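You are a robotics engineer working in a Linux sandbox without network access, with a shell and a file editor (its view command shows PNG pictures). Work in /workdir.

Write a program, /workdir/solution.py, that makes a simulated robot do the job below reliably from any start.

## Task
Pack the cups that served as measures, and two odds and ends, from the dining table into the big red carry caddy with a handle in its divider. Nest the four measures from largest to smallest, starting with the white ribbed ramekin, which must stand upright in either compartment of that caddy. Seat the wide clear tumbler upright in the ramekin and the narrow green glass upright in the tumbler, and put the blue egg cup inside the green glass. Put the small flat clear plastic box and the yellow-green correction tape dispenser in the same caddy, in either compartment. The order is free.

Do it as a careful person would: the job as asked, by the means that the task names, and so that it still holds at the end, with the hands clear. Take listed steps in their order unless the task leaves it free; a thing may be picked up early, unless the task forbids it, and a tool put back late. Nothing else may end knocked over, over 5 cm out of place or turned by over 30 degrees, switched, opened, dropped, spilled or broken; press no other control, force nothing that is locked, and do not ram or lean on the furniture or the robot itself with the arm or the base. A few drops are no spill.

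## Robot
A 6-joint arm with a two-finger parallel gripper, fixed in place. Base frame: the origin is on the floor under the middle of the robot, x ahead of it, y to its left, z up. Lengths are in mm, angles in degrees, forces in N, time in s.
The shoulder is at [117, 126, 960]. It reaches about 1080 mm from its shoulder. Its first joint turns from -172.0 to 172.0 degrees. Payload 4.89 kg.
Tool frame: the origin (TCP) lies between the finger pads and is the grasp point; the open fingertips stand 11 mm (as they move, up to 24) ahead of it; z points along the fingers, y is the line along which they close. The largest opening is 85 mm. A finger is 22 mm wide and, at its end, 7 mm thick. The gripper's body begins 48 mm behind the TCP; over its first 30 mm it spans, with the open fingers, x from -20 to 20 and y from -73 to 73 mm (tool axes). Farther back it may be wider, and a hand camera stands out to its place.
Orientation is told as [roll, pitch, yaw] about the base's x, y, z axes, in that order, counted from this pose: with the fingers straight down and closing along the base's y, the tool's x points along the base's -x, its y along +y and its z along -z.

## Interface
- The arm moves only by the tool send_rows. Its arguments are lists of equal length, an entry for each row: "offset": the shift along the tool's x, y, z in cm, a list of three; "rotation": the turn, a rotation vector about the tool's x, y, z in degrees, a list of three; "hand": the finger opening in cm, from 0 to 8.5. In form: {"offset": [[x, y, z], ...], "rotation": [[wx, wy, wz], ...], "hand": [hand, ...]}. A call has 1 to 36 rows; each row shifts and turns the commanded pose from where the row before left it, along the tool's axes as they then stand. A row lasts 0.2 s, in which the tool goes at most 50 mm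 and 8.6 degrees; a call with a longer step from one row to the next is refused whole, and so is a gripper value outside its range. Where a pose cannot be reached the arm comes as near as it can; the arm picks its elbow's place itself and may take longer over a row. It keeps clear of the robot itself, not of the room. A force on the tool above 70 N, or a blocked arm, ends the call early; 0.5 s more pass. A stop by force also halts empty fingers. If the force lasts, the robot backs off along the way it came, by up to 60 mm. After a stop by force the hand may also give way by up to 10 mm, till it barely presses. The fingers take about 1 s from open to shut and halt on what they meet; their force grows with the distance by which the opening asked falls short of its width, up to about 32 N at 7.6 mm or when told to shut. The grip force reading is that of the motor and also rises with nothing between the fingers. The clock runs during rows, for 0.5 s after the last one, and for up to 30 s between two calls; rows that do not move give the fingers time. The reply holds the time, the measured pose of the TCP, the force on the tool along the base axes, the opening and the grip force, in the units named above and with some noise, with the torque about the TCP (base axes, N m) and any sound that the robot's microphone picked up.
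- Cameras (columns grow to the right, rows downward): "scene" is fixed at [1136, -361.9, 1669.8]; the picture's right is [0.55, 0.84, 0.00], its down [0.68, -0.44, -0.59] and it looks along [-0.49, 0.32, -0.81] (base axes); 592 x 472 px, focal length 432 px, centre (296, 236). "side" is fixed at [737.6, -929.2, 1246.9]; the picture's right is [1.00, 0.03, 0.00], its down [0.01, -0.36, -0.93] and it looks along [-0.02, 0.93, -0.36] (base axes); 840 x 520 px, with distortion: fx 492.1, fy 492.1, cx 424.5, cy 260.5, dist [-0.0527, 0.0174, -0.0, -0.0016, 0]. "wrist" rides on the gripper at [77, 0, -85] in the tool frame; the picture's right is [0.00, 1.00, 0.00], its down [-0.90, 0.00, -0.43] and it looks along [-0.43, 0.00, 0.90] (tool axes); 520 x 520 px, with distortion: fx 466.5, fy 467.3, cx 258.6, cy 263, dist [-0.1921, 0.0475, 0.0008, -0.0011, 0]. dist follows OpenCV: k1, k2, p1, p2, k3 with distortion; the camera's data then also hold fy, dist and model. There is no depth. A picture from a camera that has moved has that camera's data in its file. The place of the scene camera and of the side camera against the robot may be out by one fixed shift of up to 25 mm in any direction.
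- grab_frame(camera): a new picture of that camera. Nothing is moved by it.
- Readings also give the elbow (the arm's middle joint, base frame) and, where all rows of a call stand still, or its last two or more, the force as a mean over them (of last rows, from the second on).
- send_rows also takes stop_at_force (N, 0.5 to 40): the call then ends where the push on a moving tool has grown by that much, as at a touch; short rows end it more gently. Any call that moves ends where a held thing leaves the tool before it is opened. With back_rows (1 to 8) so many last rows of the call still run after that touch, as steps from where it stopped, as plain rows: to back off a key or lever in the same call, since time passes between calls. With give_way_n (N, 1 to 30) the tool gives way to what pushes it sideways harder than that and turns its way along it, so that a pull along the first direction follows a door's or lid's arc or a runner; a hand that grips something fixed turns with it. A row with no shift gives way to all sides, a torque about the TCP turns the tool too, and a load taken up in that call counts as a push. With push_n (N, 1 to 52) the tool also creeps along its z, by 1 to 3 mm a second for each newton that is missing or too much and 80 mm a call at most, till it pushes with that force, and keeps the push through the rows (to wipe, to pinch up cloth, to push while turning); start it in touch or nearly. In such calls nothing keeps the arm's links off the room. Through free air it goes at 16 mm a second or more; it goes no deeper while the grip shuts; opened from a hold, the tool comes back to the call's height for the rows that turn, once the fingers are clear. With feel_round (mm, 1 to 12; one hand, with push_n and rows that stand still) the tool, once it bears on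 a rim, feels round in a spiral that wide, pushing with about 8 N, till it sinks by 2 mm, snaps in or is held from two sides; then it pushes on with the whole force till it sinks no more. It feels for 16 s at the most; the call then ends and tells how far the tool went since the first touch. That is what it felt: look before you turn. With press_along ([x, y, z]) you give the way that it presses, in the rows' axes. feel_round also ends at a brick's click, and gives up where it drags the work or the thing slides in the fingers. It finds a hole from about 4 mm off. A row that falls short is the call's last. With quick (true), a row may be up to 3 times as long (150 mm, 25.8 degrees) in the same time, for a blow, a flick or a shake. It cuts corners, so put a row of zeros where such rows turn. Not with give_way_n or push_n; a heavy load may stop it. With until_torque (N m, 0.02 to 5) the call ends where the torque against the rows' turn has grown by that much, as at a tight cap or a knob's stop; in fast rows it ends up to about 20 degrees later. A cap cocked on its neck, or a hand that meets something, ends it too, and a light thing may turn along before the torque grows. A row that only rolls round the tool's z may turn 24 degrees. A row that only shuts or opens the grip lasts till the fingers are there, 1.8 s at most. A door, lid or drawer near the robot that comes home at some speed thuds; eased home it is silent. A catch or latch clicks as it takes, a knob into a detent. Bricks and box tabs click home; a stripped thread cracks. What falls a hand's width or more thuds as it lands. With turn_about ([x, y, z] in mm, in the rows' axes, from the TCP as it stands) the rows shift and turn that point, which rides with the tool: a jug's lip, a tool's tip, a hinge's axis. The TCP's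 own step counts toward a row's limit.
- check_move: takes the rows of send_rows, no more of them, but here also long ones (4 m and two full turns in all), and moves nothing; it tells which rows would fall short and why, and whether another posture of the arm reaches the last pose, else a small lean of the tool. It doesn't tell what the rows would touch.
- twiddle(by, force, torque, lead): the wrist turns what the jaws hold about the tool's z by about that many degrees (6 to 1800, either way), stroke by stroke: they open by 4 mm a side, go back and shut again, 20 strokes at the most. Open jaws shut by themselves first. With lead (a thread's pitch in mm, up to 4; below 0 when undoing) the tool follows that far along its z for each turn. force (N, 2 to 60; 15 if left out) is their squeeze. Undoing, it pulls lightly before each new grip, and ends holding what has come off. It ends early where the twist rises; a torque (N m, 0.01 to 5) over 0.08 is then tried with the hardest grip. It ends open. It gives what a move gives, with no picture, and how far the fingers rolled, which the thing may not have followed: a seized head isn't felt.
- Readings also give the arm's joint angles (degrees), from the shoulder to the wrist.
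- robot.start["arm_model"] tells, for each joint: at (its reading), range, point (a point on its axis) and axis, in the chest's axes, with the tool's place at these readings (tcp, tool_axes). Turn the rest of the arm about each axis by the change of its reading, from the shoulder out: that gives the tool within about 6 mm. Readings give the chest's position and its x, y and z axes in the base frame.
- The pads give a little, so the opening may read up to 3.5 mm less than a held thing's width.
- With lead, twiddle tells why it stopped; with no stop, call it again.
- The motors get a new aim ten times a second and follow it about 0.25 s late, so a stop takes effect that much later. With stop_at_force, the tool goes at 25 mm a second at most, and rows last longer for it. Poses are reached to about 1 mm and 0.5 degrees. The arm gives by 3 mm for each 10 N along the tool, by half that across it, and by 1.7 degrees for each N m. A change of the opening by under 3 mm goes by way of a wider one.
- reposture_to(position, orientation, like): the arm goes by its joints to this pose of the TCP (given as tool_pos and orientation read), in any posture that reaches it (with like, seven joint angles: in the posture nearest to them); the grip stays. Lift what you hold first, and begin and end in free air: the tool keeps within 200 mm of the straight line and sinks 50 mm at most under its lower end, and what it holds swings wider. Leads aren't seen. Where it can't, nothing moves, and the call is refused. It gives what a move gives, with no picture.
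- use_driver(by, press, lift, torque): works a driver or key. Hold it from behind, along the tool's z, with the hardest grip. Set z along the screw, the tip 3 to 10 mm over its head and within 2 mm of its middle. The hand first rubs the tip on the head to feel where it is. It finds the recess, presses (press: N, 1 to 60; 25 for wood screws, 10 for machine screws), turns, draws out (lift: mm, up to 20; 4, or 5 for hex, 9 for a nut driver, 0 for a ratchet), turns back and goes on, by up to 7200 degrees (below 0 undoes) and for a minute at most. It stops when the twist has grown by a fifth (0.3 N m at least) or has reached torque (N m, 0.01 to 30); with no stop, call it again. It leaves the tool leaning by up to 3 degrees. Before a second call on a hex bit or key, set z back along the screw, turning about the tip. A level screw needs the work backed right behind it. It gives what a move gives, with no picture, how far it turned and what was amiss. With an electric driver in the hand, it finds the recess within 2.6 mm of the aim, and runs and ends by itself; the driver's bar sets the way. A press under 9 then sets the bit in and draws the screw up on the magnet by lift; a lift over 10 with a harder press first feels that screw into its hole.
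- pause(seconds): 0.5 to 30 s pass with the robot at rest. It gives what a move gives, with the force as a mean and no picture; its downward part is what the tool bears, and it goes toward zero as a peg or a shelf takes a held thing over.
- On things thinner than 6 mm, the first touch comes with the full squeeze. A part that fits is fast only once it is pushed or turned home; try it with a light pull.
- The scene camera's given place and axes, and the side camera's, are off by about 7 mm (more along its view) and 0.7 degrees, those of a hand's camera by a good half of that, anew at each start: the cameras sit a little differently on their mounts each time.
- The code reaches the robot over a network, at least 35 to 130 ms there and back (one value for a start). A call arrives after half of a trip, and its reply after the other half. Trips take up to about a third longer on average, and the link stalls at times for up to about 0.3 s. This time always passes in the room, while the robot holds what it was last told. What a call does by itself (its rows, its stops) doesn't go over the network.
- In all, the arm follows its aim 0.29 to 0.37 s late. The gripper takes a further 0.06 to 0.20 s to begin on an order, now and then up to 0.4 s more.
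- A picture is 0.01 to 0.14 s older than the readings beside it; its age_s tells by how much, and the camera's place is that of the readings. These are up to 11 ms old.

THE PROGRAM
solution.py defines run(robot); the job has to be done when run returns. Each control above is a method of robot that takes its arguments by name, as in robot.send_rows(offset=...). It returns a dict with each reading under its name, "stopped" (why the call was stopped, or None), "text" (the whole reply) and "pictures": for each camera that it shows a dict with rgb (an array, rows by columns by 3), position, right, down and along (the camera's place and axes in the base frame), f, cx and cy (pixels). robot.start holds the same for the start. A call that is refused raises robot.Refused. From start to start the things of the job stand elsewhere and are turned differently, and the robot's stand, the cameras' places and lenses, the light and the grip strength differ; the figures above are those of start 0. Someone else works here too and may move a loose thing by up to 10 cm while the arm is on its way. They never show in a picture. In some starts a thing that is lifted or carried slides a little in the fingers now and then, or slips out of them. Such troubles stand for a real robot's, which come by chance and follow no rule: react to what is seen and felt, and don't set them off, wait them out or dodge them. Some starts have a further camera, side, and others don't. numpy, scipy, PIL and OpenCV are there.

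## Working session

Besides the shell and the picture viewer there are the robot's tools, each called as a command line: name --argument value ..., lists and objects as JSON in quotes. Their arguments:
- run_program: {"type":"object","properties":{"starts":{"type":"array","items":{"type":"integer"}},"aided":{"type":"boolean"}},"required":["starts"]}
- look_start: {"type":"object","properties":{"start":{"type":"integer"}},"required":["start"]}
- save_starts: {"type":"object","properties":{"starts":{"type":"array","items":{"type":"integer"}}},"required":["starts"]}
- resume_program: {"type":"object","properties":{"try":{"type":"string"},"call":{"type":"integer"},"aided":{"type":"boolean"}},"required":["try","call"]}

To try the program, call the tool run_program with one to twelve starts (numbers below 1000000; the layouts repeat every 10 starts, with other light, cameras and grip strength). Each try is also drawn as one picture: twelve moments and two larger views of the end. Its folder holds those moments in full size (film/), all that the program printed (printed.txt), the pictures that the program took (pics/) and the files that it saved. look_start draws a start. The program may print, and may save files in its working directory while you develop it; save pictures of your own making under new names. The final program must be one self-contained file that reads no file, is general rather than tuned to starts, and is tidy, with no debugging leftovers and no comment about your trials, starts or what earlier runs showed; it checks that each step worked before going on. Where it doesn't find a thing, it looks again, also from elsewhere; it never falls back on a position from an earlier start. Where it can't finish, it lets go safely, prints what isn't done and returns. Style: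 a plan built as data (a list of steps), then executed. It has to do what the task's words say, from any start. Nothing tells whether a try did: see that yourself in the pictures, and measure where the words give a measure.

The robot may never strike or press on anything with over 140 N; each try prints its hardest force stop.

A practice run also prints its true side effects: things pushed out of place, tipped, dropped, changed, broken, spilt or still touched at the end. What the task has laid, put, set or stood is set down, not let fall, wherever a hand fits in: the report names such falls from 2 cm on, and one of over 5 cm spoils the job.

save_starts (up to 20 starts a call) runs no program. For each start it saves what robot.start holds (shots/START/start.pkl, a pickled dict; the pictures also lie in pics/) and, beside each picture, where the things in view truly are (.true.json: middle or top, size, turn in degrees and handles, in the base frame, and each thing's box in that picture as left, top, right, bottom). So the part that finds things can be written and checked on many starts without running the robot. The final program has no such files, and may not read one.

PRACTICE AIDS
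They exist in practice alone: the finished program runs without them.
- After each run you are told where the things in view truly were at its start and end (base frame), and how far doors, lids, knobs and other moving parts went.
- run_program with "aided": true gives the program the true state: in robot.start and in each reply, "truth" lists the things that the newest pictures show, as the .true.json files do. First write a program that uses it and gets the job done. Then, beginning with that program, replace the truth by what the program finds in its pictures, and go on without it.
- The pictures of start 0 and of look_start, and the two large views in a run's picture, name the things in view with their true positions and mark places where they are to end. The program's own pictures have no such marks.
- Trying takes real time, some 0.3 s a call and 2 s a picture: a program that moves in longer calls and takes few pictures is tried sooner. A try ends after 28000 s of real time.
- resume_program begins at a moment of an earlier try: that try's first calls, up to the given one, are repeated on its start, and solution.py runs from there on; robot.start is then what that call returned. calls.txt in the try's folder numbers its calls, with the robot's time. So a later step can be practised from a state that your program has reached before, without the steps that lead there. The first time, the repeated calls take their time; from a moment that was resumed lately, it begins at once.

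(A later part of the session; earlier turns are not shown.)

View /workdir/runs/008_start0/film.png

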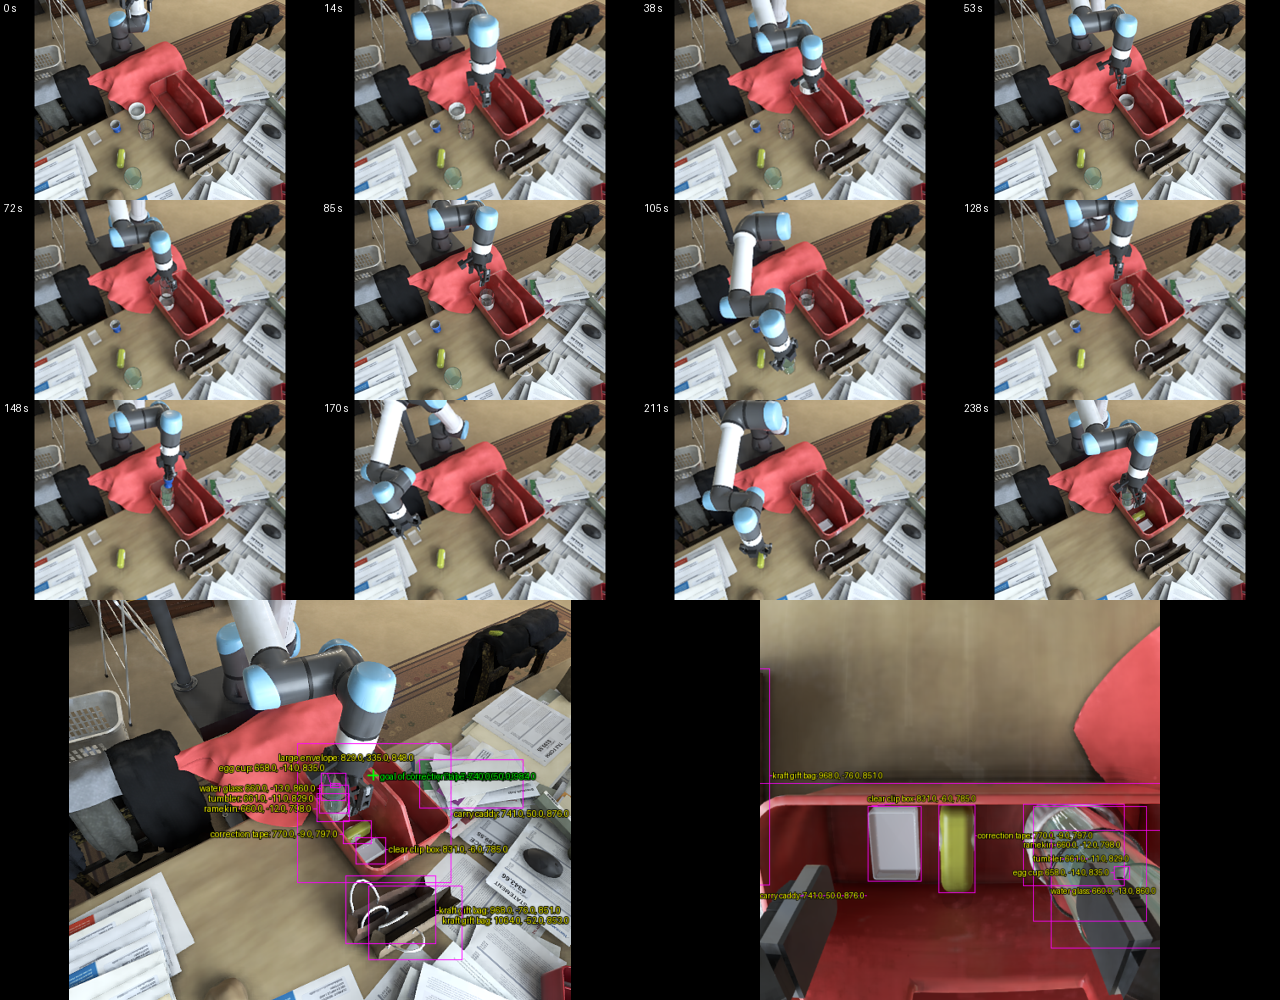

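run_program --starts '[1,2,3,4,5,6,7,8,9,21,23,25]' --aided true

```text
start 1: the program ran to its end; ended at 255 s after 174 calls; force stops 0; side effects: none; picture: runs/009_start1/film.png
truly, at the start (base frame, mm): ramekin middle [621.0, -130.0, 795.0], turned 179.0 degrees; carry caddy middle [741.0, 100.0, 876.0], turned 0.0 degrees; tumbler middle [760.0, -150.0, 816.0], turned 180.0 degrees; water glass middle [922.0, -257.0, 835.0], turned 138.0 degrees; egg cup middle [650.0, -270.0, 801.0], turned 180.0 degrees; clear clip box middle [635.0, -388.0, 781.0], turned -175.0 degrees; correction tape middle [831.0, -253.0, 792.0], turned -78.0 degrees
truly, at the end (base frame, mm): ramekin middle [663.0, 37.0, 798.0], turned -120.0 degrees; carry caddy middle [741.0, 99.0, 876.0], turned 0.0 degrees; tumbler middle [664.0, 36.0, 829.0], turned -113.0 degrees; water glass middle [662.0, 36.0, 860.0], turned -171.0 degrees; egg cup middle [659.0, 37.0, 835.0], turned 67.0 degrees; clear clip box middle [831.0, 39.0, 785.0], turned -90.0 degrees; correction tape middle [770.0, 38.0, 797.0], turned -90.0 degrees; kraft gift bag middle [968.0, -26.0, 851.0], turned -96.0 degrees; kraft gift bag middle [1064.0, -3.0, 853.0], turned -94.0 degrees; large envelope middle [829.0, 385.0, 848.0], turned -124.0 degrees
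  grasp [ 635. -388.  798.    0.  -10.    5.] merit 0.99 put [831.  41. 803.   0. -10.  90.] 0.63
  clear box look t 162.8 in tool [-80.   0. 168.] tilt 0 w 85.1 ff 0.1 z [770.0, 792.0]
  clear box hover t 166.5 in tool [11.  0. 62.] tilt 0 w 63.2 ff 0.1 z [770.0, 792.0]
  clear box grip t 171.3 in tool [ 5. -0. 17.] tilt 0 w 44.8 ff 36.1 z [770.0, 792.0]
  clear box lift t 173.2 in tool [ 5.  1. 17.] tilt 0 w 44.8 ff 36.3 z [799.0, 821.0]
  clear box above t 182.8 in tool [ 6.  0. 19.] tilt 1 w 44.8 ff 35.9 z [921.0, 945.0]
  clear box low t 185.7 in tool [ 6.  0. 20.] tilt 1 w 44.8 ff 36.8 z [797.0, 821.0]
  clear box touch t 188.5 in tool [ 5.  0. 20.] tilt 1 w 44.8 ff 36.6 z [774.0, 798.0]
  touched True [ 0.3 -0.7  3.3  0.1  0.   0.1]
  clear box done t 196.4 in tool [-105.    2.  203.] tilt 0 w 85.1 ff 0.1 z [774.0, 796.0]
== correction tape
  grasp [ 831. -255.  805.    0.  -10.  102.] merit 0.92 put [771.  35. 810.   0. -10.  90.] 0.23
  correction tape look t 201.7 in tool [-81.  -3. 172.] tilt 0 w 85.1 ff 0.1 z [770.0, 815.0]
  correction tape hover t 205.3 in tool [ 8.  1. 56.] tilt 0 w 48.4 ff 0.1 z [770.0, 815.0]
  correction tape grip t 210.0 in tool [ 1. -0.  9.] tilt 0 w 29.7 ff 36.6 z [770.0, 815.0]
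  correction tape lift t 211.9 in tool [1. 0. 9.] tilt 0 w 29.7 ff 36.9 z [800.0, 845.0]
!! TROUBLE stopped in row 11: the held thing left the tool; the commanded pose is now the measured one t 214.7 [ 8.3140e+02 -2.5360e+02  1.0503e+03 -4.0000e-01 -1.0100e+01  1.0200e+02] 0.0
  correction tape trouble t 214.7 in tool [ 11.  -4. 260.] tilt 0 w 0.0 ff 26.6 z [770.0, 815.0]
  grasp [ 830. -220.  805.    0.  -10.   87.] merit 0.93 put [771.  35. 810.   0. -10.  90.] 0.23
  correction tape look t 223.2 in tool [-81.  -1. 168.] tilt 0 w 84.9 ff 0.1 z [770.0, 815.0]
  correction tape hover t 226.7 in tool [ 8.  0. 57.] tilt 0 w 48.1 ff 0.0 z [770.0, 815.0]
  correction tape grip t 231.4 in tool [-1. -0. 11.] tilt 0 w 30.1 ff 37.0 z [770.0, 815.0]
  correction tape lift t 233.3 in tool [-0. -0. 11.] tilt 0 w 30.1 ff 36.7 z [800.0, 845.0]
  correction tape above t 240.3 in tool [-1.  0. 12.] tilt 0 w 30.1 ff 36.9 z [927.0, 972.0]
  correction tape low t 243.3 in tool [-1.  0. 11.] tilt 0 w 30.1 ff 37.4 z [803.0, 848.0]
  correction tape touch t 246.5 in tool [-1.  0. 11.] tilt 0 w 30.1 ff 36.6 z [775.0, 820.0]
  touched True [-0.8  0.5 -2.  -0.1 -0.1  0. ]
  correction tape done t 254.4 in tool [-103.    2.  203.] tilt 0 w 85.1 ff 0.2 z [774.0, 820.0]

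start 2: the program ran to its end; ended at 272 s after 194 calls; force stops 0; side effects: none; picture: runs/009_start2/film.png
truly, at the start (base frame, mm): ramekin middle [621.0, -230.0, 795.0], turned 179.0 degrees; carry caddy middle [741.0, 0.0, 876.0], turned 0.0 degrees; tumbler middle [760.0, -250.0, 816.0], turned 180.0 degrees; water glass middle [952.0, -325.0, 835.0], turned 0.0 degrees; egg cup middle [650.0, -370.0, 801.0], turned 180.0 degrees; clear clip box middle [635.0, -487.0, 781.0], turned -175.0 degrees; correction tape middle [844.0, -372.0, 792.0], turned -18.0 degrees
truly, at the end (base frame, mm): ramekin middle [660.0, -63.0, 798.0], turned -111.0 degrees; carry caddy middle [741.0, 0.0, 876.0], turned 0.0 degrees; tumbler middle [660.0, -63.0, 829.0], turned -91.0 degrees; water glass middle [658.0, -62.0, 860.0], turned 58.0 degrees; egg cup middle [655.0, -60.0, 835.0], turned 80.0 degrees; clear clip box middle [831.0, -58.0, 785.0], turned -90.0 degrees; correction tape middle [770.0, -58.0, 797.0], turned 90.0 degrees; kraft gift bag middle [968.0, -126.0, 851.0], turned -96.0 degrees; kraft gift bag middle [1064.0, -102.0, 853.0], turned -94.0 degrees; large envelope middle [829.0, 285.0, 848.0], turned -124.0 degrees
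804.0, 866.0]
== clear box
  grasp [ 635. -487.  798.    0.  -10.    5.] merit 0.99 put [831. -58. 803.   0. -10.  90.] 0.63
  clear box look t 180.0 in tool [-85.   0. 170.] tilt 0 w 85.2 ff 0.0 z [770.0, 792.0]
  clear box hover t 183.4 in tool [10. -0. 62.] tilt 0 w 63.2 ff 0.0 z [770.0, 792.0]
  clear box grip t 188.2 in tool [ 2.  0. 18.] tilt 0 w 44.7 ff 34.3 z [770.0, 792.0]
  clear box lift t 190.0 in tool [ 2. -0. 18.] tilt 0 w 44.7 ff 34.5 z [801.0, 823.0]
  clear box above t 200.6 in tool [ 2.  0. 18.] tilt 0 w 44.7 ff 34.6 z [924.0, 946.0]
  clear box low t 203.4 in tool [ 2. -0. 18.] tilt 0 w 44.7 ff 34.6 z [798.0, 821.0]
  clear box touch t 206.2 in tool [ 2. -0. 19.] tilt 0 w 44.7 ff 34.6 z [774.0, 797.0]
  touched True [ 0.  -1.1  0.6  0.2  0.3 -0.1]
  clear box done t 214.1 in tool [-103.   -2.  204.] tilt 0 w 84.7 ff 0.0 z [774.0, 796.0]
== correction tape
  grasp [ 843. -372.  805.    0.   -5.  -18.] merit 0.97 put [771. -59. 810.   0.  -5.  90.] 0.25
  correction tape look t 220.2 in tool [-81.  -0. 167.] tilt 0 w 84.7 ff 0.1 z [770.0, 815.0]
  correction tape hover t 223.6 in tool [ 4.  0. 57.] tilt 0 w 48.0 ff 0.1 z [770.0, 815.0]
  correction tape grip t 228.0 in tool [ 1. -0. 12.] tilt 0 w 30.1 ff 34.6 z [770.0, 815.0]
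  correction tape lift t 229.8 in tool [ 0.  0. 12.] tilt 0 w 30.1 ff 35.0 z [800.0, 845.0]
!! TROUBLE stopped in row 12: the held thing left the tool; the commanded pose is now the measured one t 232.7 [ 842.  -363.6 1053.9    0.    -5.   -14.6] 0.0
  correction tape trouble t 232.7 in tool [ 13.  -4. 262.] tilt 0 w 0.0 ff 25.9 z [770.0, 815.0]
  grasp [ 850. -370.  805.    0.   -5.   -3.] merit 0.99 put [771. -59. 810.   0.  -5.  90.] 0.25
  correction tape look t 241.4 in tool [-82.  -2. 169.] tilt 0 w 85.2 ff 0.0 z [770.0, 815.0]
  correction tape hover t 244.8 in tool [ 4.  0. 57.] tilt 0 w 48.0 ff 0.0 z [770.0, 815.0]
  correction tape grip t 249.3 in tool [-1.  0. 12.] tilt 0 w 29.9 ff 34.5 z [770.0, 815.0]
  correction tape lift t 251.2 in tool [ 0. -0. 12.] tilt 0 w 29.9 ff 35.1 z [801.0, 846.0]
  correction tape above t 258.5 in tool [ 1.  1. 15.] tilt 0 w 29.9 ff 34.6 z [923.0, 968.0]
  correction tape low t 261.4 in tool [ 0. -0. 15.] tilt 0 w 29.9 ff 34.8 z [798.0, 843.0]
  correction tape touch t 264.1 in tool [ 0. -0. 15.] tilt 0 w 29.9 ff 34.9 z [774.0, 820.0]
  touched True [-1.4 -0.2  1.9 -0.3 -0.1  0.1]
  correction tape done t 271.6 in tool [-103.    0.  207.] tilt 0 w 85.3 ff 0.1 z [774.0, 820.0]

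start 3: the program ran to its end; ended at 209 s after 147 calls; force stops 0; side effects: none; picture: runs/009_start3/film.png
truly, at the start (base frame, mm): ramekin middle [382.0, -566.0, 795.0], turned 134.0 degrees; carry caddy middle [630.0, -488.0, 876.0], turned -45.0 degrees; tumbler middle [467.0, -679.0, 816.0], turned 135.0 degrees; water glass middle [431.0, -792.0, 835.0], turned 105.0 degrees; egg cup middle [304.0, -686.0, 801.0], turned 135.0 degrees; clear clip box middle [210.0, -758.0, 781.0], turned 140.0 degrees; correction tape middle [493.0, -892.0, 792.0], turned 3.0 degrees; coral t-shirt middle [314.0, -279.0, 806.0], its own corners (two of the hem, then the upper outer ends) [[576.0, -107.0, 705.0], [405.0, -10.0, 627.0], [83.0, -358.0, 614.0], [429.0, -557.0, 771.0]], the middle of its top edge [152.0, -481.0, 822.0], 56% lying open
truly, at the end (base frame, mm): ramekin middle [529.0, -475.0, 798.0], turned -163.0 degrees; carry caddy middle [630.0, -488.0, 876.0], turned -45.0 degrees; tumbler middle [531.0, -474.0, 829.0], turned -136.0 degrees; water glass middle [531.0, -474.0, 860.0], turned 154.0 degrees; egg cup middle [528.0, -474.0, 835.0], turned 1.0 degrees; clear clip box middle [653.0, -593.0, 785.0], turned -135.0 degrees; correction tape middle [611.0, -550.0, 797.0], turned 45.0 degrees; kraft gift bag middle [702.0, -738.0, 851.0], turned -141.0 degrees; kraft gift bag middle [786.0, -789.0, 853.0], turned -139.0 degrees; large envelope middle [894.0, -349.0, 848.0], turned -169.0 degrees
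0
  egg cup look t 114.0 in tool [-85.  -1. 170.] tilt 0 w 85.1 ff 0.2 z [770.0, 832.0]
  egg cup hover t 116.0 in tool [ 0.  0. 85.] tilt 0 w 2.7 ff 0.0 z [770.0, 832.0]
  egg cup grip t 120.4 in tool [ 1.  1. 40.] tilt 0 w 18.5 ff 0.0 z [770.0, 832.0]
  egg cup lift t 122.2 in tool [ 0. -0. 39.] tilt 0 w 18.5 ff 0.1 z [800.0, 862.0]
  egg cup above t 129.8 in tool [ 1.  0. 40.] tilt 0 w 18.5 ff 0.0 z [953.0, 1015.0]
  egg cup low t 132.0 in tool [ 1.  0. 40.] tilt 0 w 18.5 ff 0.1 z [863.0, 925.0]
  egg cup touch t 134.9 in tool [-0. -0. 40.] tilt 1 w 17.9 ff 0.0 z [837.0, 900.0]
  touched True [-1.6 -0.1 -0.4  0.   0.   0.1]
  egg cup done t 141.1 in tool [-111.    2.  237.] tilt 0 w 81.9 ff 0.1 z [804.0, 866.0]
== clear box
  grasp [ 210. -758.  798.    0.  -10.  320.] merit 1.0 put [ 653. -593.  803.    0.  -10.   45.] 0.63
  clear box look t 147.2 in tool [-82.  -0. 169.] tilt 0 w 84.7 ff 0.0 z [770.0, 792.0]
  clear box hover t 149.4 in tool [11.  0. 61.] tilt 0 w 62.7 ff 0.0 z [770.0, 792.0]
  clear box grip t 153.6 in tool [ 3.  0. 16.] tilt 0 w 45.3 ff 19.4 z [770.0, 792.0]
  clear box lift t 155.4 in tool [ 3.  0. 16.] tilt 0 w 45.3 ff 19.5 z [801.0, 823.0]
  clear box above t 164.6 in tool [ 4. -0. 21.] tilt 2 w 45.3 ff 18.9 z [921.0, 945.0]
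  clear box low t 167.3 in tool [ 3.  0. 20.] tilt 2 w 45.3 ff 20.3 z [796.0, 820.0]
  clear box touch t 170.0 in tool [ 4.  0. 20.] tilt 2 w 45.3 ff 19.6 z [774.0, 799.0]
  touched True [ 0.6 -0.1  3.7 -0.2  0.  -0.2]
  clear box done t 177.4 in tool [-103.    1.  205.] tilt 0 w 85.4 ff 0.1 z [774.0, 796.0]
== correction tape
  grasp [ 491. -887.  808.  -24.  -10.    3.] merit 0.97 put [ 609. -552.  814.    0.  -10.   45.] 0.3
  correction tape look t 182.0 in tool [-108.  -80.  170.] tilt 0 w 85.4 ff 0.1 z [770.0, 815.0]
  correction tape hover t 184.4 in tool [ 8. 19. 57.] tilt 0 w 66.0 ff 0.0 z [770.0, 815.0]
  correction tape grip t 188.8 in tool [ 1.  2. 19.] tilt 7 w 37.8 ff 19.8 z [770.0, 818.0]
  correction tape lift t 190.6 in tool [ 1. -0. 20.] tilt 24 w 30.0 ff 19.2 z [792.0, 845.0]
  correction tape above t 196.8 in tool [ 2.  0. 24.] tilt 1 w 30.0 ff 19.0 z [918.0, 964.0]
  correction tape low t 199.5 in tool [ 1. -0. 24.] tilt 1 w 30.0 ff 18.8 z [792.0, 838.0]
  correction tape touch t 202.0 in tool [ 1.  0. 24.] tilt 0 w 30.0 ff 18.9 z [774.0, 820.0]
  touched True [ 0.3 -0.7  6.9 -0.1 -0.1 -0.2]
  correction tape done t 209.4 in tool [-103.    1.  204.] tilt 0 w 85.3 ff 0.1 z [774.0, 820.0]

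start 4: the program ran to its end; ended at 236 s after 154 calls; force stops 0; side effects: none; picture: runs/009_start4/film.png
truly, at the start (base frame, mm): ramekin middle [671.0, -130.0, 795.0], turned 179.0 degrees; carry caddy middle [791.0, 100.0, 876.0], turned 0.0 degrees; tumbler middle [810.0, -150.0, 816.0], turned 180.0 degrees; water glass middle [914.0, -257.0, 835.0], turned -38.0 degrees; egg cup middle [700.0, -270.0, 801.0], turned 180.0 degrees; clear clip box middle [685.0, -388.0, 781.0], turned -175.0 degrees; correction tape middle [837.0, -365.0, 792.0], turned -57.0 degrees
truly, at the end (base frame, mm): ramekin middle [710.0, 37.0, 798.0], turned -122.0 degrees; carry caddy middle [791.0, 99.0, 876.0], turned 0.0 degrees; tumbler middle [710.0, 35.0, 829.0], turned -113.0 degrees; water glass middle [710.0, 34.0, 860.0], turned 3.0 degrees; egg cup middle [707.0, 35.0, 835.0], turned 67.0 degrees; clear clip box middle [881.0, 41.0, 785.0], turned -90.0 degrees; correction tape middle [821.0, 42.0, 797.0], turned 90.0 degrees; kraft gift bag middle [1018.0, -26.0, 851.0], turned -96.0 degrees; kraft gift bag middle [1114.0, -3.0, 853.0], turned -94.0 degrees; large envelope middle [879.0, 385.0, 848.0], turned -124.0 degrees; envelope middle [880.0, 369.0, 808.0], turned -112.0 degrees
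.  -0. 260.] 1.0
  egg cup look t 123.4 in tool [-87.  -0. 169.] tilt 0 w 84.9 ff 0.0 z [770.0, 832.0]
  egg cup hover t 126.8 in tool [ 0.  0. 85.] tilt 0 w 3.5 ff 0.0 z [770.0, 832.0]
  egg cup grip t 131.3 in tool [-1.  1. 40.] tilt 0 w 18.5 ff 0.1 z [770.0, 832.0]
  egg cup lift t 133.2 in tool [-0.  1. 40.] tilt 0 w 18.5 ff 0.1 z [800.0, 862.0]
  egg cup above t 141.0 in tool [-1.  1. 40.] tilt 0 w 18.5 ff 0.1 z [952.0, 1015.0]
  egg cup low t 143.3 in tool [-1.  0. 40.] tilt 1 w 18.5 ff 0.0 z [862.0, 925.0]
  egg cup touch t 146.2 in tool [-1. -1. 40.] tilt 1 w 17.8 ff 0.0 z [837.0, 900.0]
  touched True [-0.7  0.7 -0.2  0.  -0.4  0.1]
  egg cup done t 153.2 in tool [-108.   -0.  235.] tilt 0 w 85.4 ff 0.1 z [804.0, 866.0]
== clear box
  grasp [ 685. -388.  798.    0.  -10.    5.] merit 1.0 put [881.  42. 803.   0. -10.  90.] 0.63
  clear box look t 159.5 in tool [-82.   4. 170.] tilt 0 w 85.4 ff 0.0 z [770.0, 792.0]
  clear box hover t 164.2 in tool [11. -0. 61.] tilt 0 w 63.1 ff 0.0 z [770.0, 792.0]
  clear box grip t 168.9 in tool [ 4.  0. 16.] tilt 0 w 44.6 ff 43.7 z [770.0, 792.0]
  clear box lift t 170.9 in tool [ 3. -0. 15.] tilt 0 w 44.6 ff 43.5 z [800.0, 822.0]
  clear box above t 180.4 in tool [ 4.  0. 16.] tilt 0 w 44.6 ff 43.6 z [926.0, 948.0]
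  clear box low t 183.3 in tool [ 4. -0. 16.] tilt 0 w 44.6 ff 43.2 z [800.0, 822.0]
  clear box touch t 186.4 in tool [ 4.  0. 16.] tilt 0 w 44.6 ff 43.6 z [774.0, 796.0]
  touched True [ 0.4 -0.3 -1.4  0.   0.1  0.1]
  clear box done t 194.6 in tool [-104.    1.  202.] tilt 0 w 85.2 ff 0.0 z [774.0, 796.0]
== correction tape
  grasp [ 836. -364.  805.    0.   -5.  -57.] merit 0.93 put [821.  41. 810.   0.  -5.  90.] 0.25
  correction tape look t 202.2 in tool [-81.  -3. 171.] tilt 0 w 85.2 ff 0.0 z [770.0, 815.0]
  correction tape hover t 205.7 in tool [ 4.  1. 57.] tilt 0 w 48.5 ff 0.1 z [770.0, 815.0]
  correction tape grip t 210.4 in tool [-1.  0. 11.] tilt 0 w 29.9 ff 45.0 z [770.0, 815.0]
  correction tape lift t 212.4 in tool [-0. -0. 11.] tilt 0 w 29.9 ff 44.5 z [799.0, 844.0]
  correction tape above t 221.3 in tool [ 0. -0. 12.] tilt 0 w 29.9 ff 44.9 z [927.0, 972.0]
  correction tape low t 224.2 in tool [-0. -0. 12.] tilt 0 w 29.9 ff 44.9 z [801.0, 846.0]
  correction tape touch t 227.4 in tool [ 0.  0. 12.] tilt 0 w 29.9 ff 44.7 z [775.0, 820.0]
  touched True [ 0.3  0.3 -1.7 -0.3  0.   0.1]
  correction tape done t 235.3 in tool [-103.    0.  202.] tilt 0 w 85.1 ff 0.1 z [774.0, 820.0]

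start 5: the program ran to its end; ended at 193 s after 133 calls; force stops 0; side effects: none; picture: runs/009_start5/film.png
truly, at the start (base frame, mm): ramekin middle [671.0, -230.0, 795.0], turned 179.0 degrees; carry caddy middle [791.0, 0.0, 876.0], turned 0.0 degrees; tumbler middle [810.0, -250.0, 816.0], turned 180.0 degrees; water glass middle [881.0, -380.0, 835.0], turned -126.0 degrees; egg cup middle [700.0, -370.0, 801.0], turned 180.0 degrees; clear clip box middle [685.0, -488.0, 781.0], turned -175.0 degrees; correction tape middle [993.0, -431.0, 792.0], turned -33.0 degrees; gym towel middle [283.0, -639.0, 871.0], its own corners [[411.0, -731.0, 894.0], [400.0, -550.0, 849.0], [209.0, -562.0, 773.0], [165.0, -732.0, 824.0]], 72% lying open
truly, at the end (base frame, mm): ramekin middle [710.0, -61.0, 798.0], turned -115.0 degrees; carry caddy middle [791.0, 0.0, 876.0], turned 0.0 degrees; tumbler middle [712.0, -62.0, 829.0], turned -107.0 degrees; water glass middle [711.0, -63.0, 860.0], turned -47.0 degrees; egg cup middle [714.0, -64.0, 835.0], turned 75.0 degrees; clear clip box middle [882.0, -57.0, 785.0], turned -90.0 degrees; correction tape middle [993.0, -431.0, 792.0], turned -33.0 degrees; kraft gift bag middle [1018.0, -126.0, 851.0], turned -96.0 degrees; kraft gift bag middle [1114.0, -103.0, 853.0], turned -94.0 degrees; stapled statement middle [1145.0, 77.0, 771.0], turned -80.0 degrees; envelope middle [1110.0, -393.0, 772.0], turned -100.0 degrees; large envelope middle [879.0, 285.0, 848.0], turned -124.0 degrees; envelope middle [896.0, 294.0, 852.0], turned -111.0 degrees; large envelope middle [848.0, 269.0, 795.0], turned -81.0 degrees; stapled statement middle [1253.0, -223.0, 771.0], turned -168.0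 degrees
 0.1 z [770.0, 900.0]
  green glass hover t 95.0 in tool [19. -0. 98.] tilt 0 w 85.2 ff 0.1 z [770.0, 900.0]
  green glass grip t 99.7 in tool [12. -1. 53.] tilt 1 w 66.8 ff 26.7 z [770.0, 901.0]
  green glass lift t 101.5 in tool [12. -1. 54.] tilt 1 w 66.8 ff 27.0 z [799.0, 931.0]
  green glass above t 109.2 in tool [11. -1. 54.] tilt 1 w 66.8 ff 27.2 z [923.0, 1055.0]
  green glass low t 111.8 in tool [12. -1. 54.] tilt 1 w 66.8 ff 27.2 z [818.0, 950.0]
  green glass touch t 114.9 in tool [12. -1. 54.] tilt 1 w 66.8 ff 27.4 z [795.0, 926.0]
  touched True [-1.4  0.9  1.3  0.   0.3  0.2]
  green glass done t 121.4 in tool [-103.   -3.  204.] tilt 0 w 84.8 ff 0.2 z [795.0, 925.0]
== egg cup
  grasp [ 700. -370.  841.    0.    0.    5.] merit 1.0 put [711. -63. 909.   0.  -0. 260.] 1.0
  egg cup look t 124.4 in tool [-83.  -2. 169.] tilt 0 w 84.8 ff 0.2 z [770.0, 832.0]
  egg cup hover t 126.5 in tool [ 0. -1. 84.] tilt 0 w 3.7 ff 0.0 z [770.0, 832.0]
  egg cup grip t 130.9 in tool [-0.  2. 39.] tilt 2 w 18.4 ff 0.0 z [770.0, 833.0]
  egg cup lift t 132.8 in tool [-0.  1. 39.] tilt 2 w 18.4 ff 0.1 z [799.0, 863.0]
  egg cup above t 140.5 in tool [ 0.  2. 39.] tilt 2 w 18.4 ff 0.0 z [953.0, 1017.0]
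  egg cup low t 142.8 in tool [ 0.  1. 38.] tilt 2 w 18.4 ff 0.0 z [863.0, 926.0]
  egg cup touch t 145.8 in tool [-0.  1. 38.] tilt 2 w 18.1 ff 0.1 z [838.0, 901.0]
  touched True [ 1.  -0.4 -0.4 -0.2 -0.1 -0.2]
  egg cup done t 152.5 in tool [-110.   -2.  236.] tilt 0 w 85.2 ff 0.1 z [804.0, 866.0]
== clear box
  grasp [ 685. -488.  798.    0.  -10.    5.] merit 0.99 put [881. -58. 803.   0. -10.  90.] 0.63
  clear box look t 158.6 in tool [-84.  -2. 172.] tilt 0 w 85.2 ff 0.1 z [770.0, 792.0]
  clear box hover t 162.0 in tool [10.  1. 62.] tilt 0 w 63.2 ff 0.1 z [770.0, 792.0]
  clear box grip t 166.7 in tool [ 3. -0. 17.] tilt 0 w 44.6 ff 27.5 z [770.0, 792.0]
  clear box lift t 168.6 in tool [ 3. -0. 17.] tilt 0 w 44.6 ff 27.2 z [800.0, 822.0]
  clear box above t 179.1 in tool [ 3. -1. 16.] tilt 0 w 44.6 ff 27.2 z [924.0, 947.0]
  clear box low t 182.0 in tool [ 3. -0. 16.] tilt 0 w 44.6 ff 27.2 z [800.0, 822.0]
  clear box touch t 185.2 in tool [ 2.  0. 15.] tilt 0 w 44.6 ff 28.0 z [774.0, 796.0]
  touched True [ 1.1 -0.6 -3.3 -0.2 -0.2 -0.2]
  clear box done t 193.2 in tool [-105.    1.  202.] tilt 0 w 85.4 ff 0.0 z [774.0, 796.0]
== correction tape
  grasp [ 986. -427.  802.    0.  -40.  -33.] merit 0.95 put [884. -66. 807.   0. -40. 110.] -0.07
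  NO PUT

start 6: the program ran to its end; ended at 229 s after 152 calls; force stops 0; side effects: none; picture: runs/009_start6/film.png
truly, at the start (base frame, mm): ramekin middle [621.0, -180.0, 795.0], turned 179.0 degrees; carry caddy middle [741.0, 50.0, 876.0], turned 0.0 degrees; tumbler middle [760.0, -200.0, 816.0], turned 180.0 degrees; water glass middle [815.0, -417.0, 835.0], turned 118.0 degrees; egg cup middle [650.0, -320.0, 801.0], turned 180.0 degrees; clear clip box middle [635.0, -438.0, 781.0], turned -175.0 degrees; correction tape middle [915.0, -361.0, 792.0], turned 117.0 degrees
truly, at the end (base frame, mm): ramekin middle [661.0, -13.0, 798.0], turned -116.0 degrees; carry caddy middle [741.0, 49.0, 876.0], turned 0.0 degrees; tumbler middle [663.0, -13.0, 829.0], turned -115.0 degrees; water glass middle [663.0, -14.0, 860.0], turned -179.0 degrees; egg cup middle [664.0, -16.0, 835.0], turned 72.0 degrees; clear clip box middle [832.0, -10.0, 785.0], turned -90.0 degrees; correction tape middle [770.0, -11.0, 797.0], turned -80.0 degrees; kraft gift bag middle [968.0, -76.0, 851.0], turned -96.0 degrees; kraft gift bag middle [1064.0, -53.0, 853.0], turned -94.0 degrees; stapled statement middle [1095.0, 127.0, 771.0], turned -80.0 degrees; large envelope middle [829.0, 335.0, 848.0], turned -124.0 degrees
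  -0. 260.] 1.0
  egg cup look t 119.1 in tool [-83.  -2. 168.] tilt 0 w 85.1 ff 0.0 z [770.0, 832.0]
  egg cup hover t 122.3 in tool [ 1.  0. 85.] tilt 0 w 3.6 ff 0.0 z [770.0, 832.0]
  egg cup grip t 126.8 in tool [ 0. -0. 39.] tilt 0 w 19.0 ff 0.0 z [770.0, 832.0]
  egg cup lift t 128.7 in tool [ 1. -0. 39.] tilt 0 w 19.0 ff 0.0 z [800.0, 862.0]
  egg cup above t 136.3 in tool [ 0. -0. 39.] tilt 0 w 19.0 ff 0.0 z [955.0, 1017.0]
  egg cup low t 138.8 in tool [ 0.  0. 38.] tilt 1 w 19.0 ff 0.1 z [864.0, 927.0]
  egg cup touch t 141.8 in tool [ 0. -0. 39.] tilt 1 w 19.0 ff 0.0 z [839.0, 901.0]
  touched True [-0.6 -0.3  0.1 -0.2  0.  -0.3]
  egg cup done t 148.4 in tool [-109.    2.  238.] tilt 0 w 81.0 ff 0.1 z [804.0, 866.0]
== clear box
  grasp [ 635. -438.  798.    0.  -10.    5.] merit 0.99 put [831.  -9. 803.   0. -10.  90.] 0.63
  clear box look t 154.5 in tool [-79.   2. 172.] tilt 0 w 85.0 ff 0.0 z [770.0, 792.0]
  clear box hover t 158.0 in tool [11. -1. 61.] tilt 0 w 63.2 ff 0.0 z [770.0, 792.0]
  clear box grip t 162.5 in tool [ 4.  0. 17.] tilt 0 w 44.6 ff 42.6 z [770.0, 792.0]
  clear box lift t 164.4 in tool [ 4.  0. 17.] tilt 0 w 44.6 ff 43.3 z [799.0, 821.0]
  clear box above t 175.0 in tool [ 5.  0. 24.] tilt 4 w 44.6 ff 43.1 z [917.0, 943.0]
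  clear box low t 177.9 in tool [ 6.  0. 28.] tilt 5 w 44.6 ff 43.1 z [785.0, 813.0]
  clear box touch t 179.8 in tool [ 5.  0. 27.] tilt 5 w 44.6 ff 42.8 z [774.0, 803.0]
  touched True [ 0.9 -0.5 13.5 -0.3  0.2 -0. ]
  clear box done t 188.1 in tool [-103.   -1.  207.] tilt 0 w 85.1 ff 0.1 z [774.0, 796.0]
== correction tape
  grasp [ 913. -358.  804.    0.  -15.  297.] merit 0.92 put [772. -12. 810.   0. -15. 100.] 0.23
  correction tape look t 195.6 in tool [-81.  -0. 170.] tilt 0 w 85.1 ff 0.1 z [770.0, 815.0]
  correction tape hover t 199.1 in tool [12. -1. 57.] tilt 0 w 48.3 ff 0.2 z [770.0, 815.0]
  correction tape grip t 203.8 in tool [-0.  1. 12.] tilt 0 w 29.9 ff 43.8 z [770.0, 815.0]
  correction tape lift t 205.6 in tool [-0.  1. 12.] tilt 0 w 29.9 ff 44.4 z [800.0, 845.0]
  correction tape above t 214.9 in tool [-1. -0. 12.] tilt 0 w 29.9 ff 44.0 z [926.0, 972.0]
  correction tape low t 217.8 in tool [ 0.  0. 17.] tilt 1 w 29.9 ff 44.1 z [796.0, 842.0]
  correction tape touch t 220.6 in tool [ 1.  0. 17.] tilt 0 w 29.9 ff 43.7 z [774.0, 820.0]
  touched True [-0.9 -2.3  3.9  0.   0.2  0.2]
  correction tape done t 228.6 in tool [-103.   -0.  201.] tilt 0 w 85.5 ff 0.0 z [774.0, 820.0]

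start 7: the program ran to its end; ended at 217 s after 152 calls; force stops 0; side effects: none; picture: runs/009_start7/film.png
truly, at the start (base frame, mm): ramekin middle [621.0, -130.0, 795.0], turned 179.0 degrees; carry caddy middle [741.0, 100.0, 876.0], turned 0.0 degrees; tumbler middle [760.0, -150.0, 816.0], turned 180.0 degrees; water glass middle [911.0, -285.0, 835.0], turned -88.0 degrees; egg cup middle [650.0, -270.0, 801.0], turned 180.0 degrees; clear clip box middle [635.0, -387.0, 781.0], turned -175.0 degrees; correction tape middle [810.0, -330.0, 792.0], turned 27.0 degrees; coral t-shirt middle [370.0, 24.0, 806.0], its own corners (two of the hem, then the upper outer ends) [[433.0, 331.0, 705.0], [243.0, 279.0, 627.0], [261.0, -195.0, 614.0], [647.0, -91.0, 771.0]], the middle of its top edge [397.0, -233.0, 822.0], 56% lying open
truly, at the end (base frame, mm): ramekin middle [661.0, 38.0, 798.0], turned -119.0 degrees; carry caddy middle [741.0, 100.0, 876.0], turned 0.0 degrees; tumbler middle [660.0, 37.0, 829.0], turned -112.0 degrees; water glass middle [658.0, 37.0, 860.0], turned -46.0 degrees; egg cup middle [655.0, 39.0, 835.0], turned 69.0 degrees; clear clip box middle [831.0, 42.0, 785.0], turned -90.0 degrees; correction tape middle [771.0, 42.0, 797.0], turned 90.0 degrees; kraft gift bag middle [968.0, -26.0, 851.0], turned -96.0 degrees; kraft gift bag middle [1064.0, -2.0, 853.0], turned -94.0 degrees; large envelope middle [829.0, 385.0, 848.0], turned -124.0 degrees
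  -0. 260.] 1.0
  egg cup look t 117.0 in tool [-82.  -1. 169.] tilt 0 w 85.3 ff 0.1 z [770.0, 832.0]
  egg cup hover t 118.9 in tool [ 0. -0. 85.] tilt 0 w 3.5 ff 0.1 z [770.0, 832.0]
  egg cup grip t 123.2 in tool [ 0. -0. 40.] tilt 0 w 18.2 ff 0.0 z [770.0, 832.0]
  egg cup lift t 125.0 in tool [ 0.  0. 39.] tilt 0 w 18.9 ff 0.1 z [800.0, 862.0]
  egg cup above t 132.5 in tool [ 0.  0. 40.] tilt 0 w 18.9 ff 0.0 z [953.0, 1015.0]
  egg cup low t 134.8 in tool [-0.  0. 39.] tilt 0 w 18.9 ff 0.1 z [862.0, 925.0]
  egg cup touch t 137.8 in tool [ 1.  0. 40.] tilt 0 w 18.3 ff 0.0 z [838.0, 900.0]
  touched True [ 0.7  0.4 -0.1  0.   0.   0. ]
  egg cup done t 144.3 in tool [-109.   -3.  238.] tilt 0 w 80.4 ff 0.1 z [804.0, 866.0]
== clear box
  grasp [ 635. -387.  798.    0.  -10.    5.] merit 0.99 put [831.  42. 803.   0. -10.  90.] 0.63
  clear box look t 150.3 in tool [-81.  -1. 167.] tilt 0 w 85.0 ff 0.0 z [770.0, 792.0]
  clear box hover t 153.6 in tool [11.  1. 61.] tilt 0 w 63.4 ff 0.1 z [770.0, 792.0]
  clear box grip t 158.1 in tool [ 3. -0. 17.] tilt 0 w 44.6 ff 40.6 z [770.0, 792.0]
  clear box lift t 159.9 in tool [ 3.  0. 16.] tilt 0 w 44.6 ff 40.9 z [800.0, 822.0]
  clear box above t 168.0 in tool [ 3.  0. 17.] tilt 1 w 44.6 ff 40.1 z [924.0, 947.0]
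  clear box low t 170.7 in tool [ 3. -0. 17.] tilt 0 w 44.6 ff 40.7 z [801.0, 823.0]
  clear box touch t 173.7 in tool [ 3.  1. 17.] tilt 0 w 44.6 ff 40.5 z [774.0, 796.0]
  touched True [ 0.6 -0.2 -0.6  0.1  0.1 -0.1]
  clear box done t 181.3 in tool [-103.    1.  204.] tilt 0 w 85.1 ff 0.1 z [774.0, 796.0]
== correction tape
  grasp [ 809. -331.  805.    0.   -5.   27.] merit 0.98 put [771.  41. 810.   0.  -5.  90.] 0.25
  correction tape look t 186.7 in tool [-81.   1. 169.] tilt 0 w 85.1 ff 0.1 z [770.0, 815.0]
  correction tape hover t 188.9 in tool [ 4. -1. 58.] tilt 0 w 48.6 ff 0.0 z [770.0, 815.0]
  correction tape grip t 193.3 in tool [-0.  0. 12.] tilt 0 w 30.1 ff 42.2 z [770.0, 815.0]
  correction tape lift t 195.1 in tool [-0. -0. 12.] tilt 0 w 30.1 ff 42.0 z [800.0, 845.0]
  correction tape above t 203.7 in tool [-0.  1. 13.] tilt 0 w 30.1 ff 41.7 z [925.0, 970.0]
  correction tape low t 206.5 in tool [-0.  0. 12.] tilt 0 w 30.1 ff 41.9 z [801.0, 846.0]
  correction tape touch t 209.6 in tool [-0.  0. 12.] tilt 0 w 30.1 ff 42.2 z [774.0, 820.0]
  touched True [ 0.2  0.  -1.1 -0.1  0.1  0.4]
  correction tape done t 216.8 in tool [-103.    1.  203.] tilt 0 w 85.6 ff 0.1 z [774.0, 820.0]

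start 8: the program ran to its end; ended at 232 s after 156 calls; force stops 0; side effects: none; picture: runs/009_start8/film.png
truly, at the start (base frame, mm): ramekin middle [621.0, -180.0, 795.0], turned 179.0 degrees; carry caddy middle [741.0, 50.0, 876.0], turned 0.0 degrees; tumbler middle [760.0, -200.0, 816.0], turned 180.0 degrees; water glass middle [938.0, -267.0, 835.0], turned 63.0 degrees; egg cup middle [650.0, -320.0, 801.0], turned 180.0 degrees; clear clip box middle [635.0, -438.0, 781.0], turned -175.0 degrees; correction tape middle [832.0, -401.0, 792.0], turned 16.0 degrees
truly, at the end (base frame, mm): ramekin middle [662.0, -11.0, 798.0], turned -120.0 degrees; carry caddy middle [741.0, 50.0, 876.0], turned 0.0 degrees; tumbler middle [660.0, -10.0, 829.0], turned -128.0 degrees; water glass middle [662.0, -10.0, 860.0], turned 115.0 degrees; egg cup middle [659.0, -8.0, 835.0], turned 64.0 degrees; clear clip box middle [832.0, -9.0, 785.0], turned -90.0 degrees; correction tape middle [771.0, -14.0, 797.0], turned 90.0 degrees; kraft gift bag middle [968.0, -76.0, 851.0], turned -96.0 degrees; kraft gift bag middle [1064.0, -53.0, 853.0], turned -94.0 degrees
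  -0. 250.] 1.0
  egg cup look t 122.7 in tool [-81.  -0. 169.] tilt 0 w 85.1 ff 0.0 z [770.0, 832.0]
  egg cup hover t 126.0 in tool [ 0.  0. 85.] tilt 0 w 3.5 ff 0.1 z [770.0, 832.0]
  egg cup grip t 130.5 in tool [ 0.  0. 41.] tilt 0 w 18.3 ff 0.2 z [770.0, 832.0]
  egg cup lift t 132.4 in tool [ 0.  0. 41.] tilt 0 w 18.3 ff 0.1 z [800.0, 862.0]
  egg cup above t 140.3 in tool [-0. -0. 40.] tilt 0 w 18.3 ff 0.1 z [952.0, 1014.0]
  egg cup low t 142.6 in tool [-0. -1. 40.] tilt 0 w 18.3 ff 0.0 z [862.0, 924.0]
  egg cup touch t 145.6 in tool [-0. -1. 41.] tilt 0 w 18.3 ff 0.0 z [837.0, 900.0]
  touched True [-0.2  1.1 -0.1  0.   0.   0.1]
  egg cup done t 152.4 in tool [-107.   -3.  237.] tilt 0 w 85.0 ff 0.9 z [804.0, 866.0]
== clear box
  grasp [ 635. -438.  798.    0.  -10.    5.] merit 0.99 put [831.  -8. 803.   0. -10.  90.] 0.63
  clear box look t 158.7 in tool [-81.  -2. 164.] tilt 0 w 85.0 ff 0.1 z [770.0, 792.0]
  clear box hover t 162.2 in tool [12.  0. 61.] tilt 0 w 62.8 ff 0.0 z [770.0, 792.0]
  clear box grip t 166.9 in tool [ 3.  0. 17.] tilt 0 w 44.7 ff 35.5 z [770.0, 792.0]
  clear box lift t 168.9 in tool [ 4.  0. 17.] tilt 0 w 44.7 ff 36.5 z [799.0, 821.0]
  clear box above t 177.2 in tool [ 3. -0. 17.] tilt 0 w 44.7 ff 36.2 z [924.0, 946.0]
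  clear box low t 180.1 in tool [ 4.  0. 17.] tilt 0 w 44.7 ff 36.7 z [799.0, 822.0]
  clear box touch t 183.1 in tool [ 4. -0. 17.] tilt 0 w 44.7 ff 36.3 z [774.0, 797.0]
  touched True [ 0.9 -0.2 -0.4  0.  -0.1  0.3]
  clear box done t 191.2 in tool [-102.    0.  204.] tilt 0 w 85.1 ff 0.0 z [774.0, 796.0]
== correction tape
  grasp [ 831. -401.  805.    0.   -5.   16.] merit 0.99 put [771. -13. 810.   0.  -5.  90.] 0.33
  correction tape look t 197.0 in tool [-83.   3. 169.] tilt 0 w 85.1 ff 0.0 z [770.0, 815.0]
  correction tape hover t 202.9 in tool [ 4.  0. 58.] tilt 0 w 48.5 ff 0.2 z [770.0, 815.0]
  correction tape grip t 207.3 in tool [-0. -0. 12.] tilt 0 w 29.8 ff 36.9 z [770.0, 815.0]
  correction tape lift t 209.3 in tool [ 0. -0. 13.] tilt 0 w 29.8 ff 37.2 z [800.0, 845.0]
  correction tape above t 218.3 in tool [ 1. -0. 15.] tilt 1 w 29.8 ff 37.1 z [923.0, 969.0]
  correction tape low t 221.3 in tool [-0. -0. 15.] tilt 0 w 29.8 ff 36.6 z [797.0, 843.0]
  correction tape touch t 224.1 in tool [ 0.  0. 15.] tilt 0 w 29.8 ff 36.4 z [774.0, 820.0]
  touched True [ 0.4 -2.1  1.7 -0.1  0.3  0.2]
  correction tape done t 231.8 in tool [-101.   -1.  204.] tilt 0 w 84.8 ff 0.1 z [774.0, 820.0]

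start 9: the program ran to its end; ended at 250 s after 164 calls; force stops 0; side effects: none; picture: runs/009_start9/film.png
truly, at the start (base frame, mm): ramekin middle [621.0, -130.0, 795.0], turned 179.0 degrees; carry caddy middle [741.0, 100.0, 876.0], turned 0.0 degrees; tumbler middle [760.0, -150.0, 816.0], turned 180.0 degrees; water glass middle [930.0, -283.0, 835.0], turned 126.0 degrees; egg cup middle [650.0, -270.0, 801.0], turned 180.0 degrees; clear clip box middle [635.0, -388.0, 781.0], turned -175.0 degrees; correction tape middle [805.0, -284.0, 792.0], turned 108.0 degrees
truly, at the end (base frame, mm): ramekin middle [660.0, 38.0, 798.0], turned -89.0 degrees; carry caddy middle [740.0, 100.0, 876.0], turned 0.0 degrees; tumbler middle [661.0, 38.0, 829.0], turned -113.0 degrees; water glass middle [660.0, 38.0, 860.0], turned 165.0 degrees; egg cup middle [661.0, 39.0, 835.0], turned 57.0 degrees; clear clip box middle [830.0, 42.0, 785.0], turned -90.0 degrees; correction tape middle [770.0, 43.0, 797.0], turned -90.0 degrees; kraft gift bag middle [968.0, -26.0, 851.0], turned -96.0 degrees; kraft gift bag middle [1064.0, -3.0, 853.0], turned -94.0 degrees; large envelope middle [829.0, 385.0, 848.0], turned -124.0 degrees
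  -0. 250.] 1.0
  egg cup look t 139.8 in tool [-82.   2. 170.] tilt 0 w 85.3 ff 0.1 z [770.0, 832.0]
  egg cup hover t 144.3 in tool [-0.  0. 85.] tilt 0 w 3.8 ff 0.1 z [770.0, 832.0]
  egg cup grip t 148.8 in tool [ 0. -0. 40.] tilt 0 w 18.5 ff 0.1 z [770.0, 832.0]
  egg cup lift t 150.8 in tool [ 0. -0. 39.] tilt 1 w 19.3 ff 0.1 z [799.0, 862.0]
  egg cup above t 157.5 in tool [-0.  0. 40.] tilt 1 w 19.3 ff 0.0 z [953.0, 1016.0]
  egg cup low t 160.1 in tool [ 0. -0. 40.] tilt 1 w 19.3 ff 0.1 z [862.0, 925.0]
  egg cup touch t 163.1 in tool [-0.  0. 40.] tilt 0 w 18.8 ff 0.1 z [838.0, 901.0]
  touched True [-0.3 -0.8  0.1  0.1  0.  -0. ]
  egg cup done t 169.7 in tool [-109.   -2.  236.] tilt 0 w 82.6 ff 0.1 z [804.0, 866.0]
== clear box
  grasp [ 635. -388.  798.    0.  -10.    5.] merit 0.99 put [830.  42. 803.   0. -10.  90.] 0.63
  clear box look t 176.2 in tool [-82.  -0. 168.] tilt 0 w 85.4 ff 0.0 z [770.0, 792.0]
  clear box hover t 178.5 in tool [11.  1. 61.] tilt 0 w 63.2 ff 0.0 z [770.0, 792.0]
  clear box grip t 183.7 in tool [ 3.  0. 17.] tilt 0 w 44.9 ff 28.3 z [770.0, 792.0]
  clear box lift t 185.6 in tool [ 3. -0. 17.] tilt 0 w 44.9 ff 28.4 z [800.0, 822.0]
  clear box above t 192.7 in tool [ 3. -0. 21.] tilt 2 w 44.9 ff 28.5 z [921.0, 946.0]
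  clear box low t 195.7 in tool [ 3. -0. 20.] tilt 2 w 44.9 ff 28.3 z [795.0, 820.0]
  clear box touch t 198.4 in tool [ 4. -0. 20.] tilt 2 w 44.9 ff 28.7 z [774.0, 799.0]
  touched True [-0.4 -0.2  4.5 -0.1 -0.2 -0.1]
  clear box done t 206.6 in tool [-103.    0.  205.] tilt 0 w 84.8 ff 0.1 z [774.0, 796.0]
== correction tape
  grasp [ 805. -283.  805.    0.   -5.  288.] merit 0.91 put [770.  41. 810.   0.  -5.  90.] 0.25
  correction tape look t 214.6 in tool [-82.  -1. 169.] tilt 0 w 84.8 ff 0.0 z [770.0, 815.0]
  correction tape hover t 219.4 in tool [ 4. -0. 57.] tilt 0 w 47.8 ff 0.0 z [770.0, 815.0]
  correction tape grip t 224.1 in tool [-1.  0. 11.] tilt 0 w 30.0 ff 28.8 z [770.0, 815.0]
  correction tape lift t 226.0 in tool [-1.  0. 12.] tilt 0 w 30.0 ff 29.0 z [799.0, 845.0]
  correction tape above t 235.3 in tool [ 0.  0. 12.] tilt 0 w 30.0 ff 28.5 z [926.0, 971.0]
  correction tape low t 238.3 in tool [-1.  0. 12.] tilt 1 w 30.0 ff 28.8 z [801.0, 847.0]
  correction tape touch t 241.5 in tool [-1. -0. 12.] tilt 0 w 30.0 ff 29.0 z [774.0, 820.0]
  touched True [ 0.   0.5 -1.5  0.1 -0.2  0.4]
  correction tape done t 249.4 in tool [-102.   -1.  204.] tilt 0 w 85.1 ff 0.0 z [774.0, 820.0]

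start 21: the program ran to its end; ended at 219 s after 152 calls; force stops 0; side effects: none; picture: runs/009_start21/film.png
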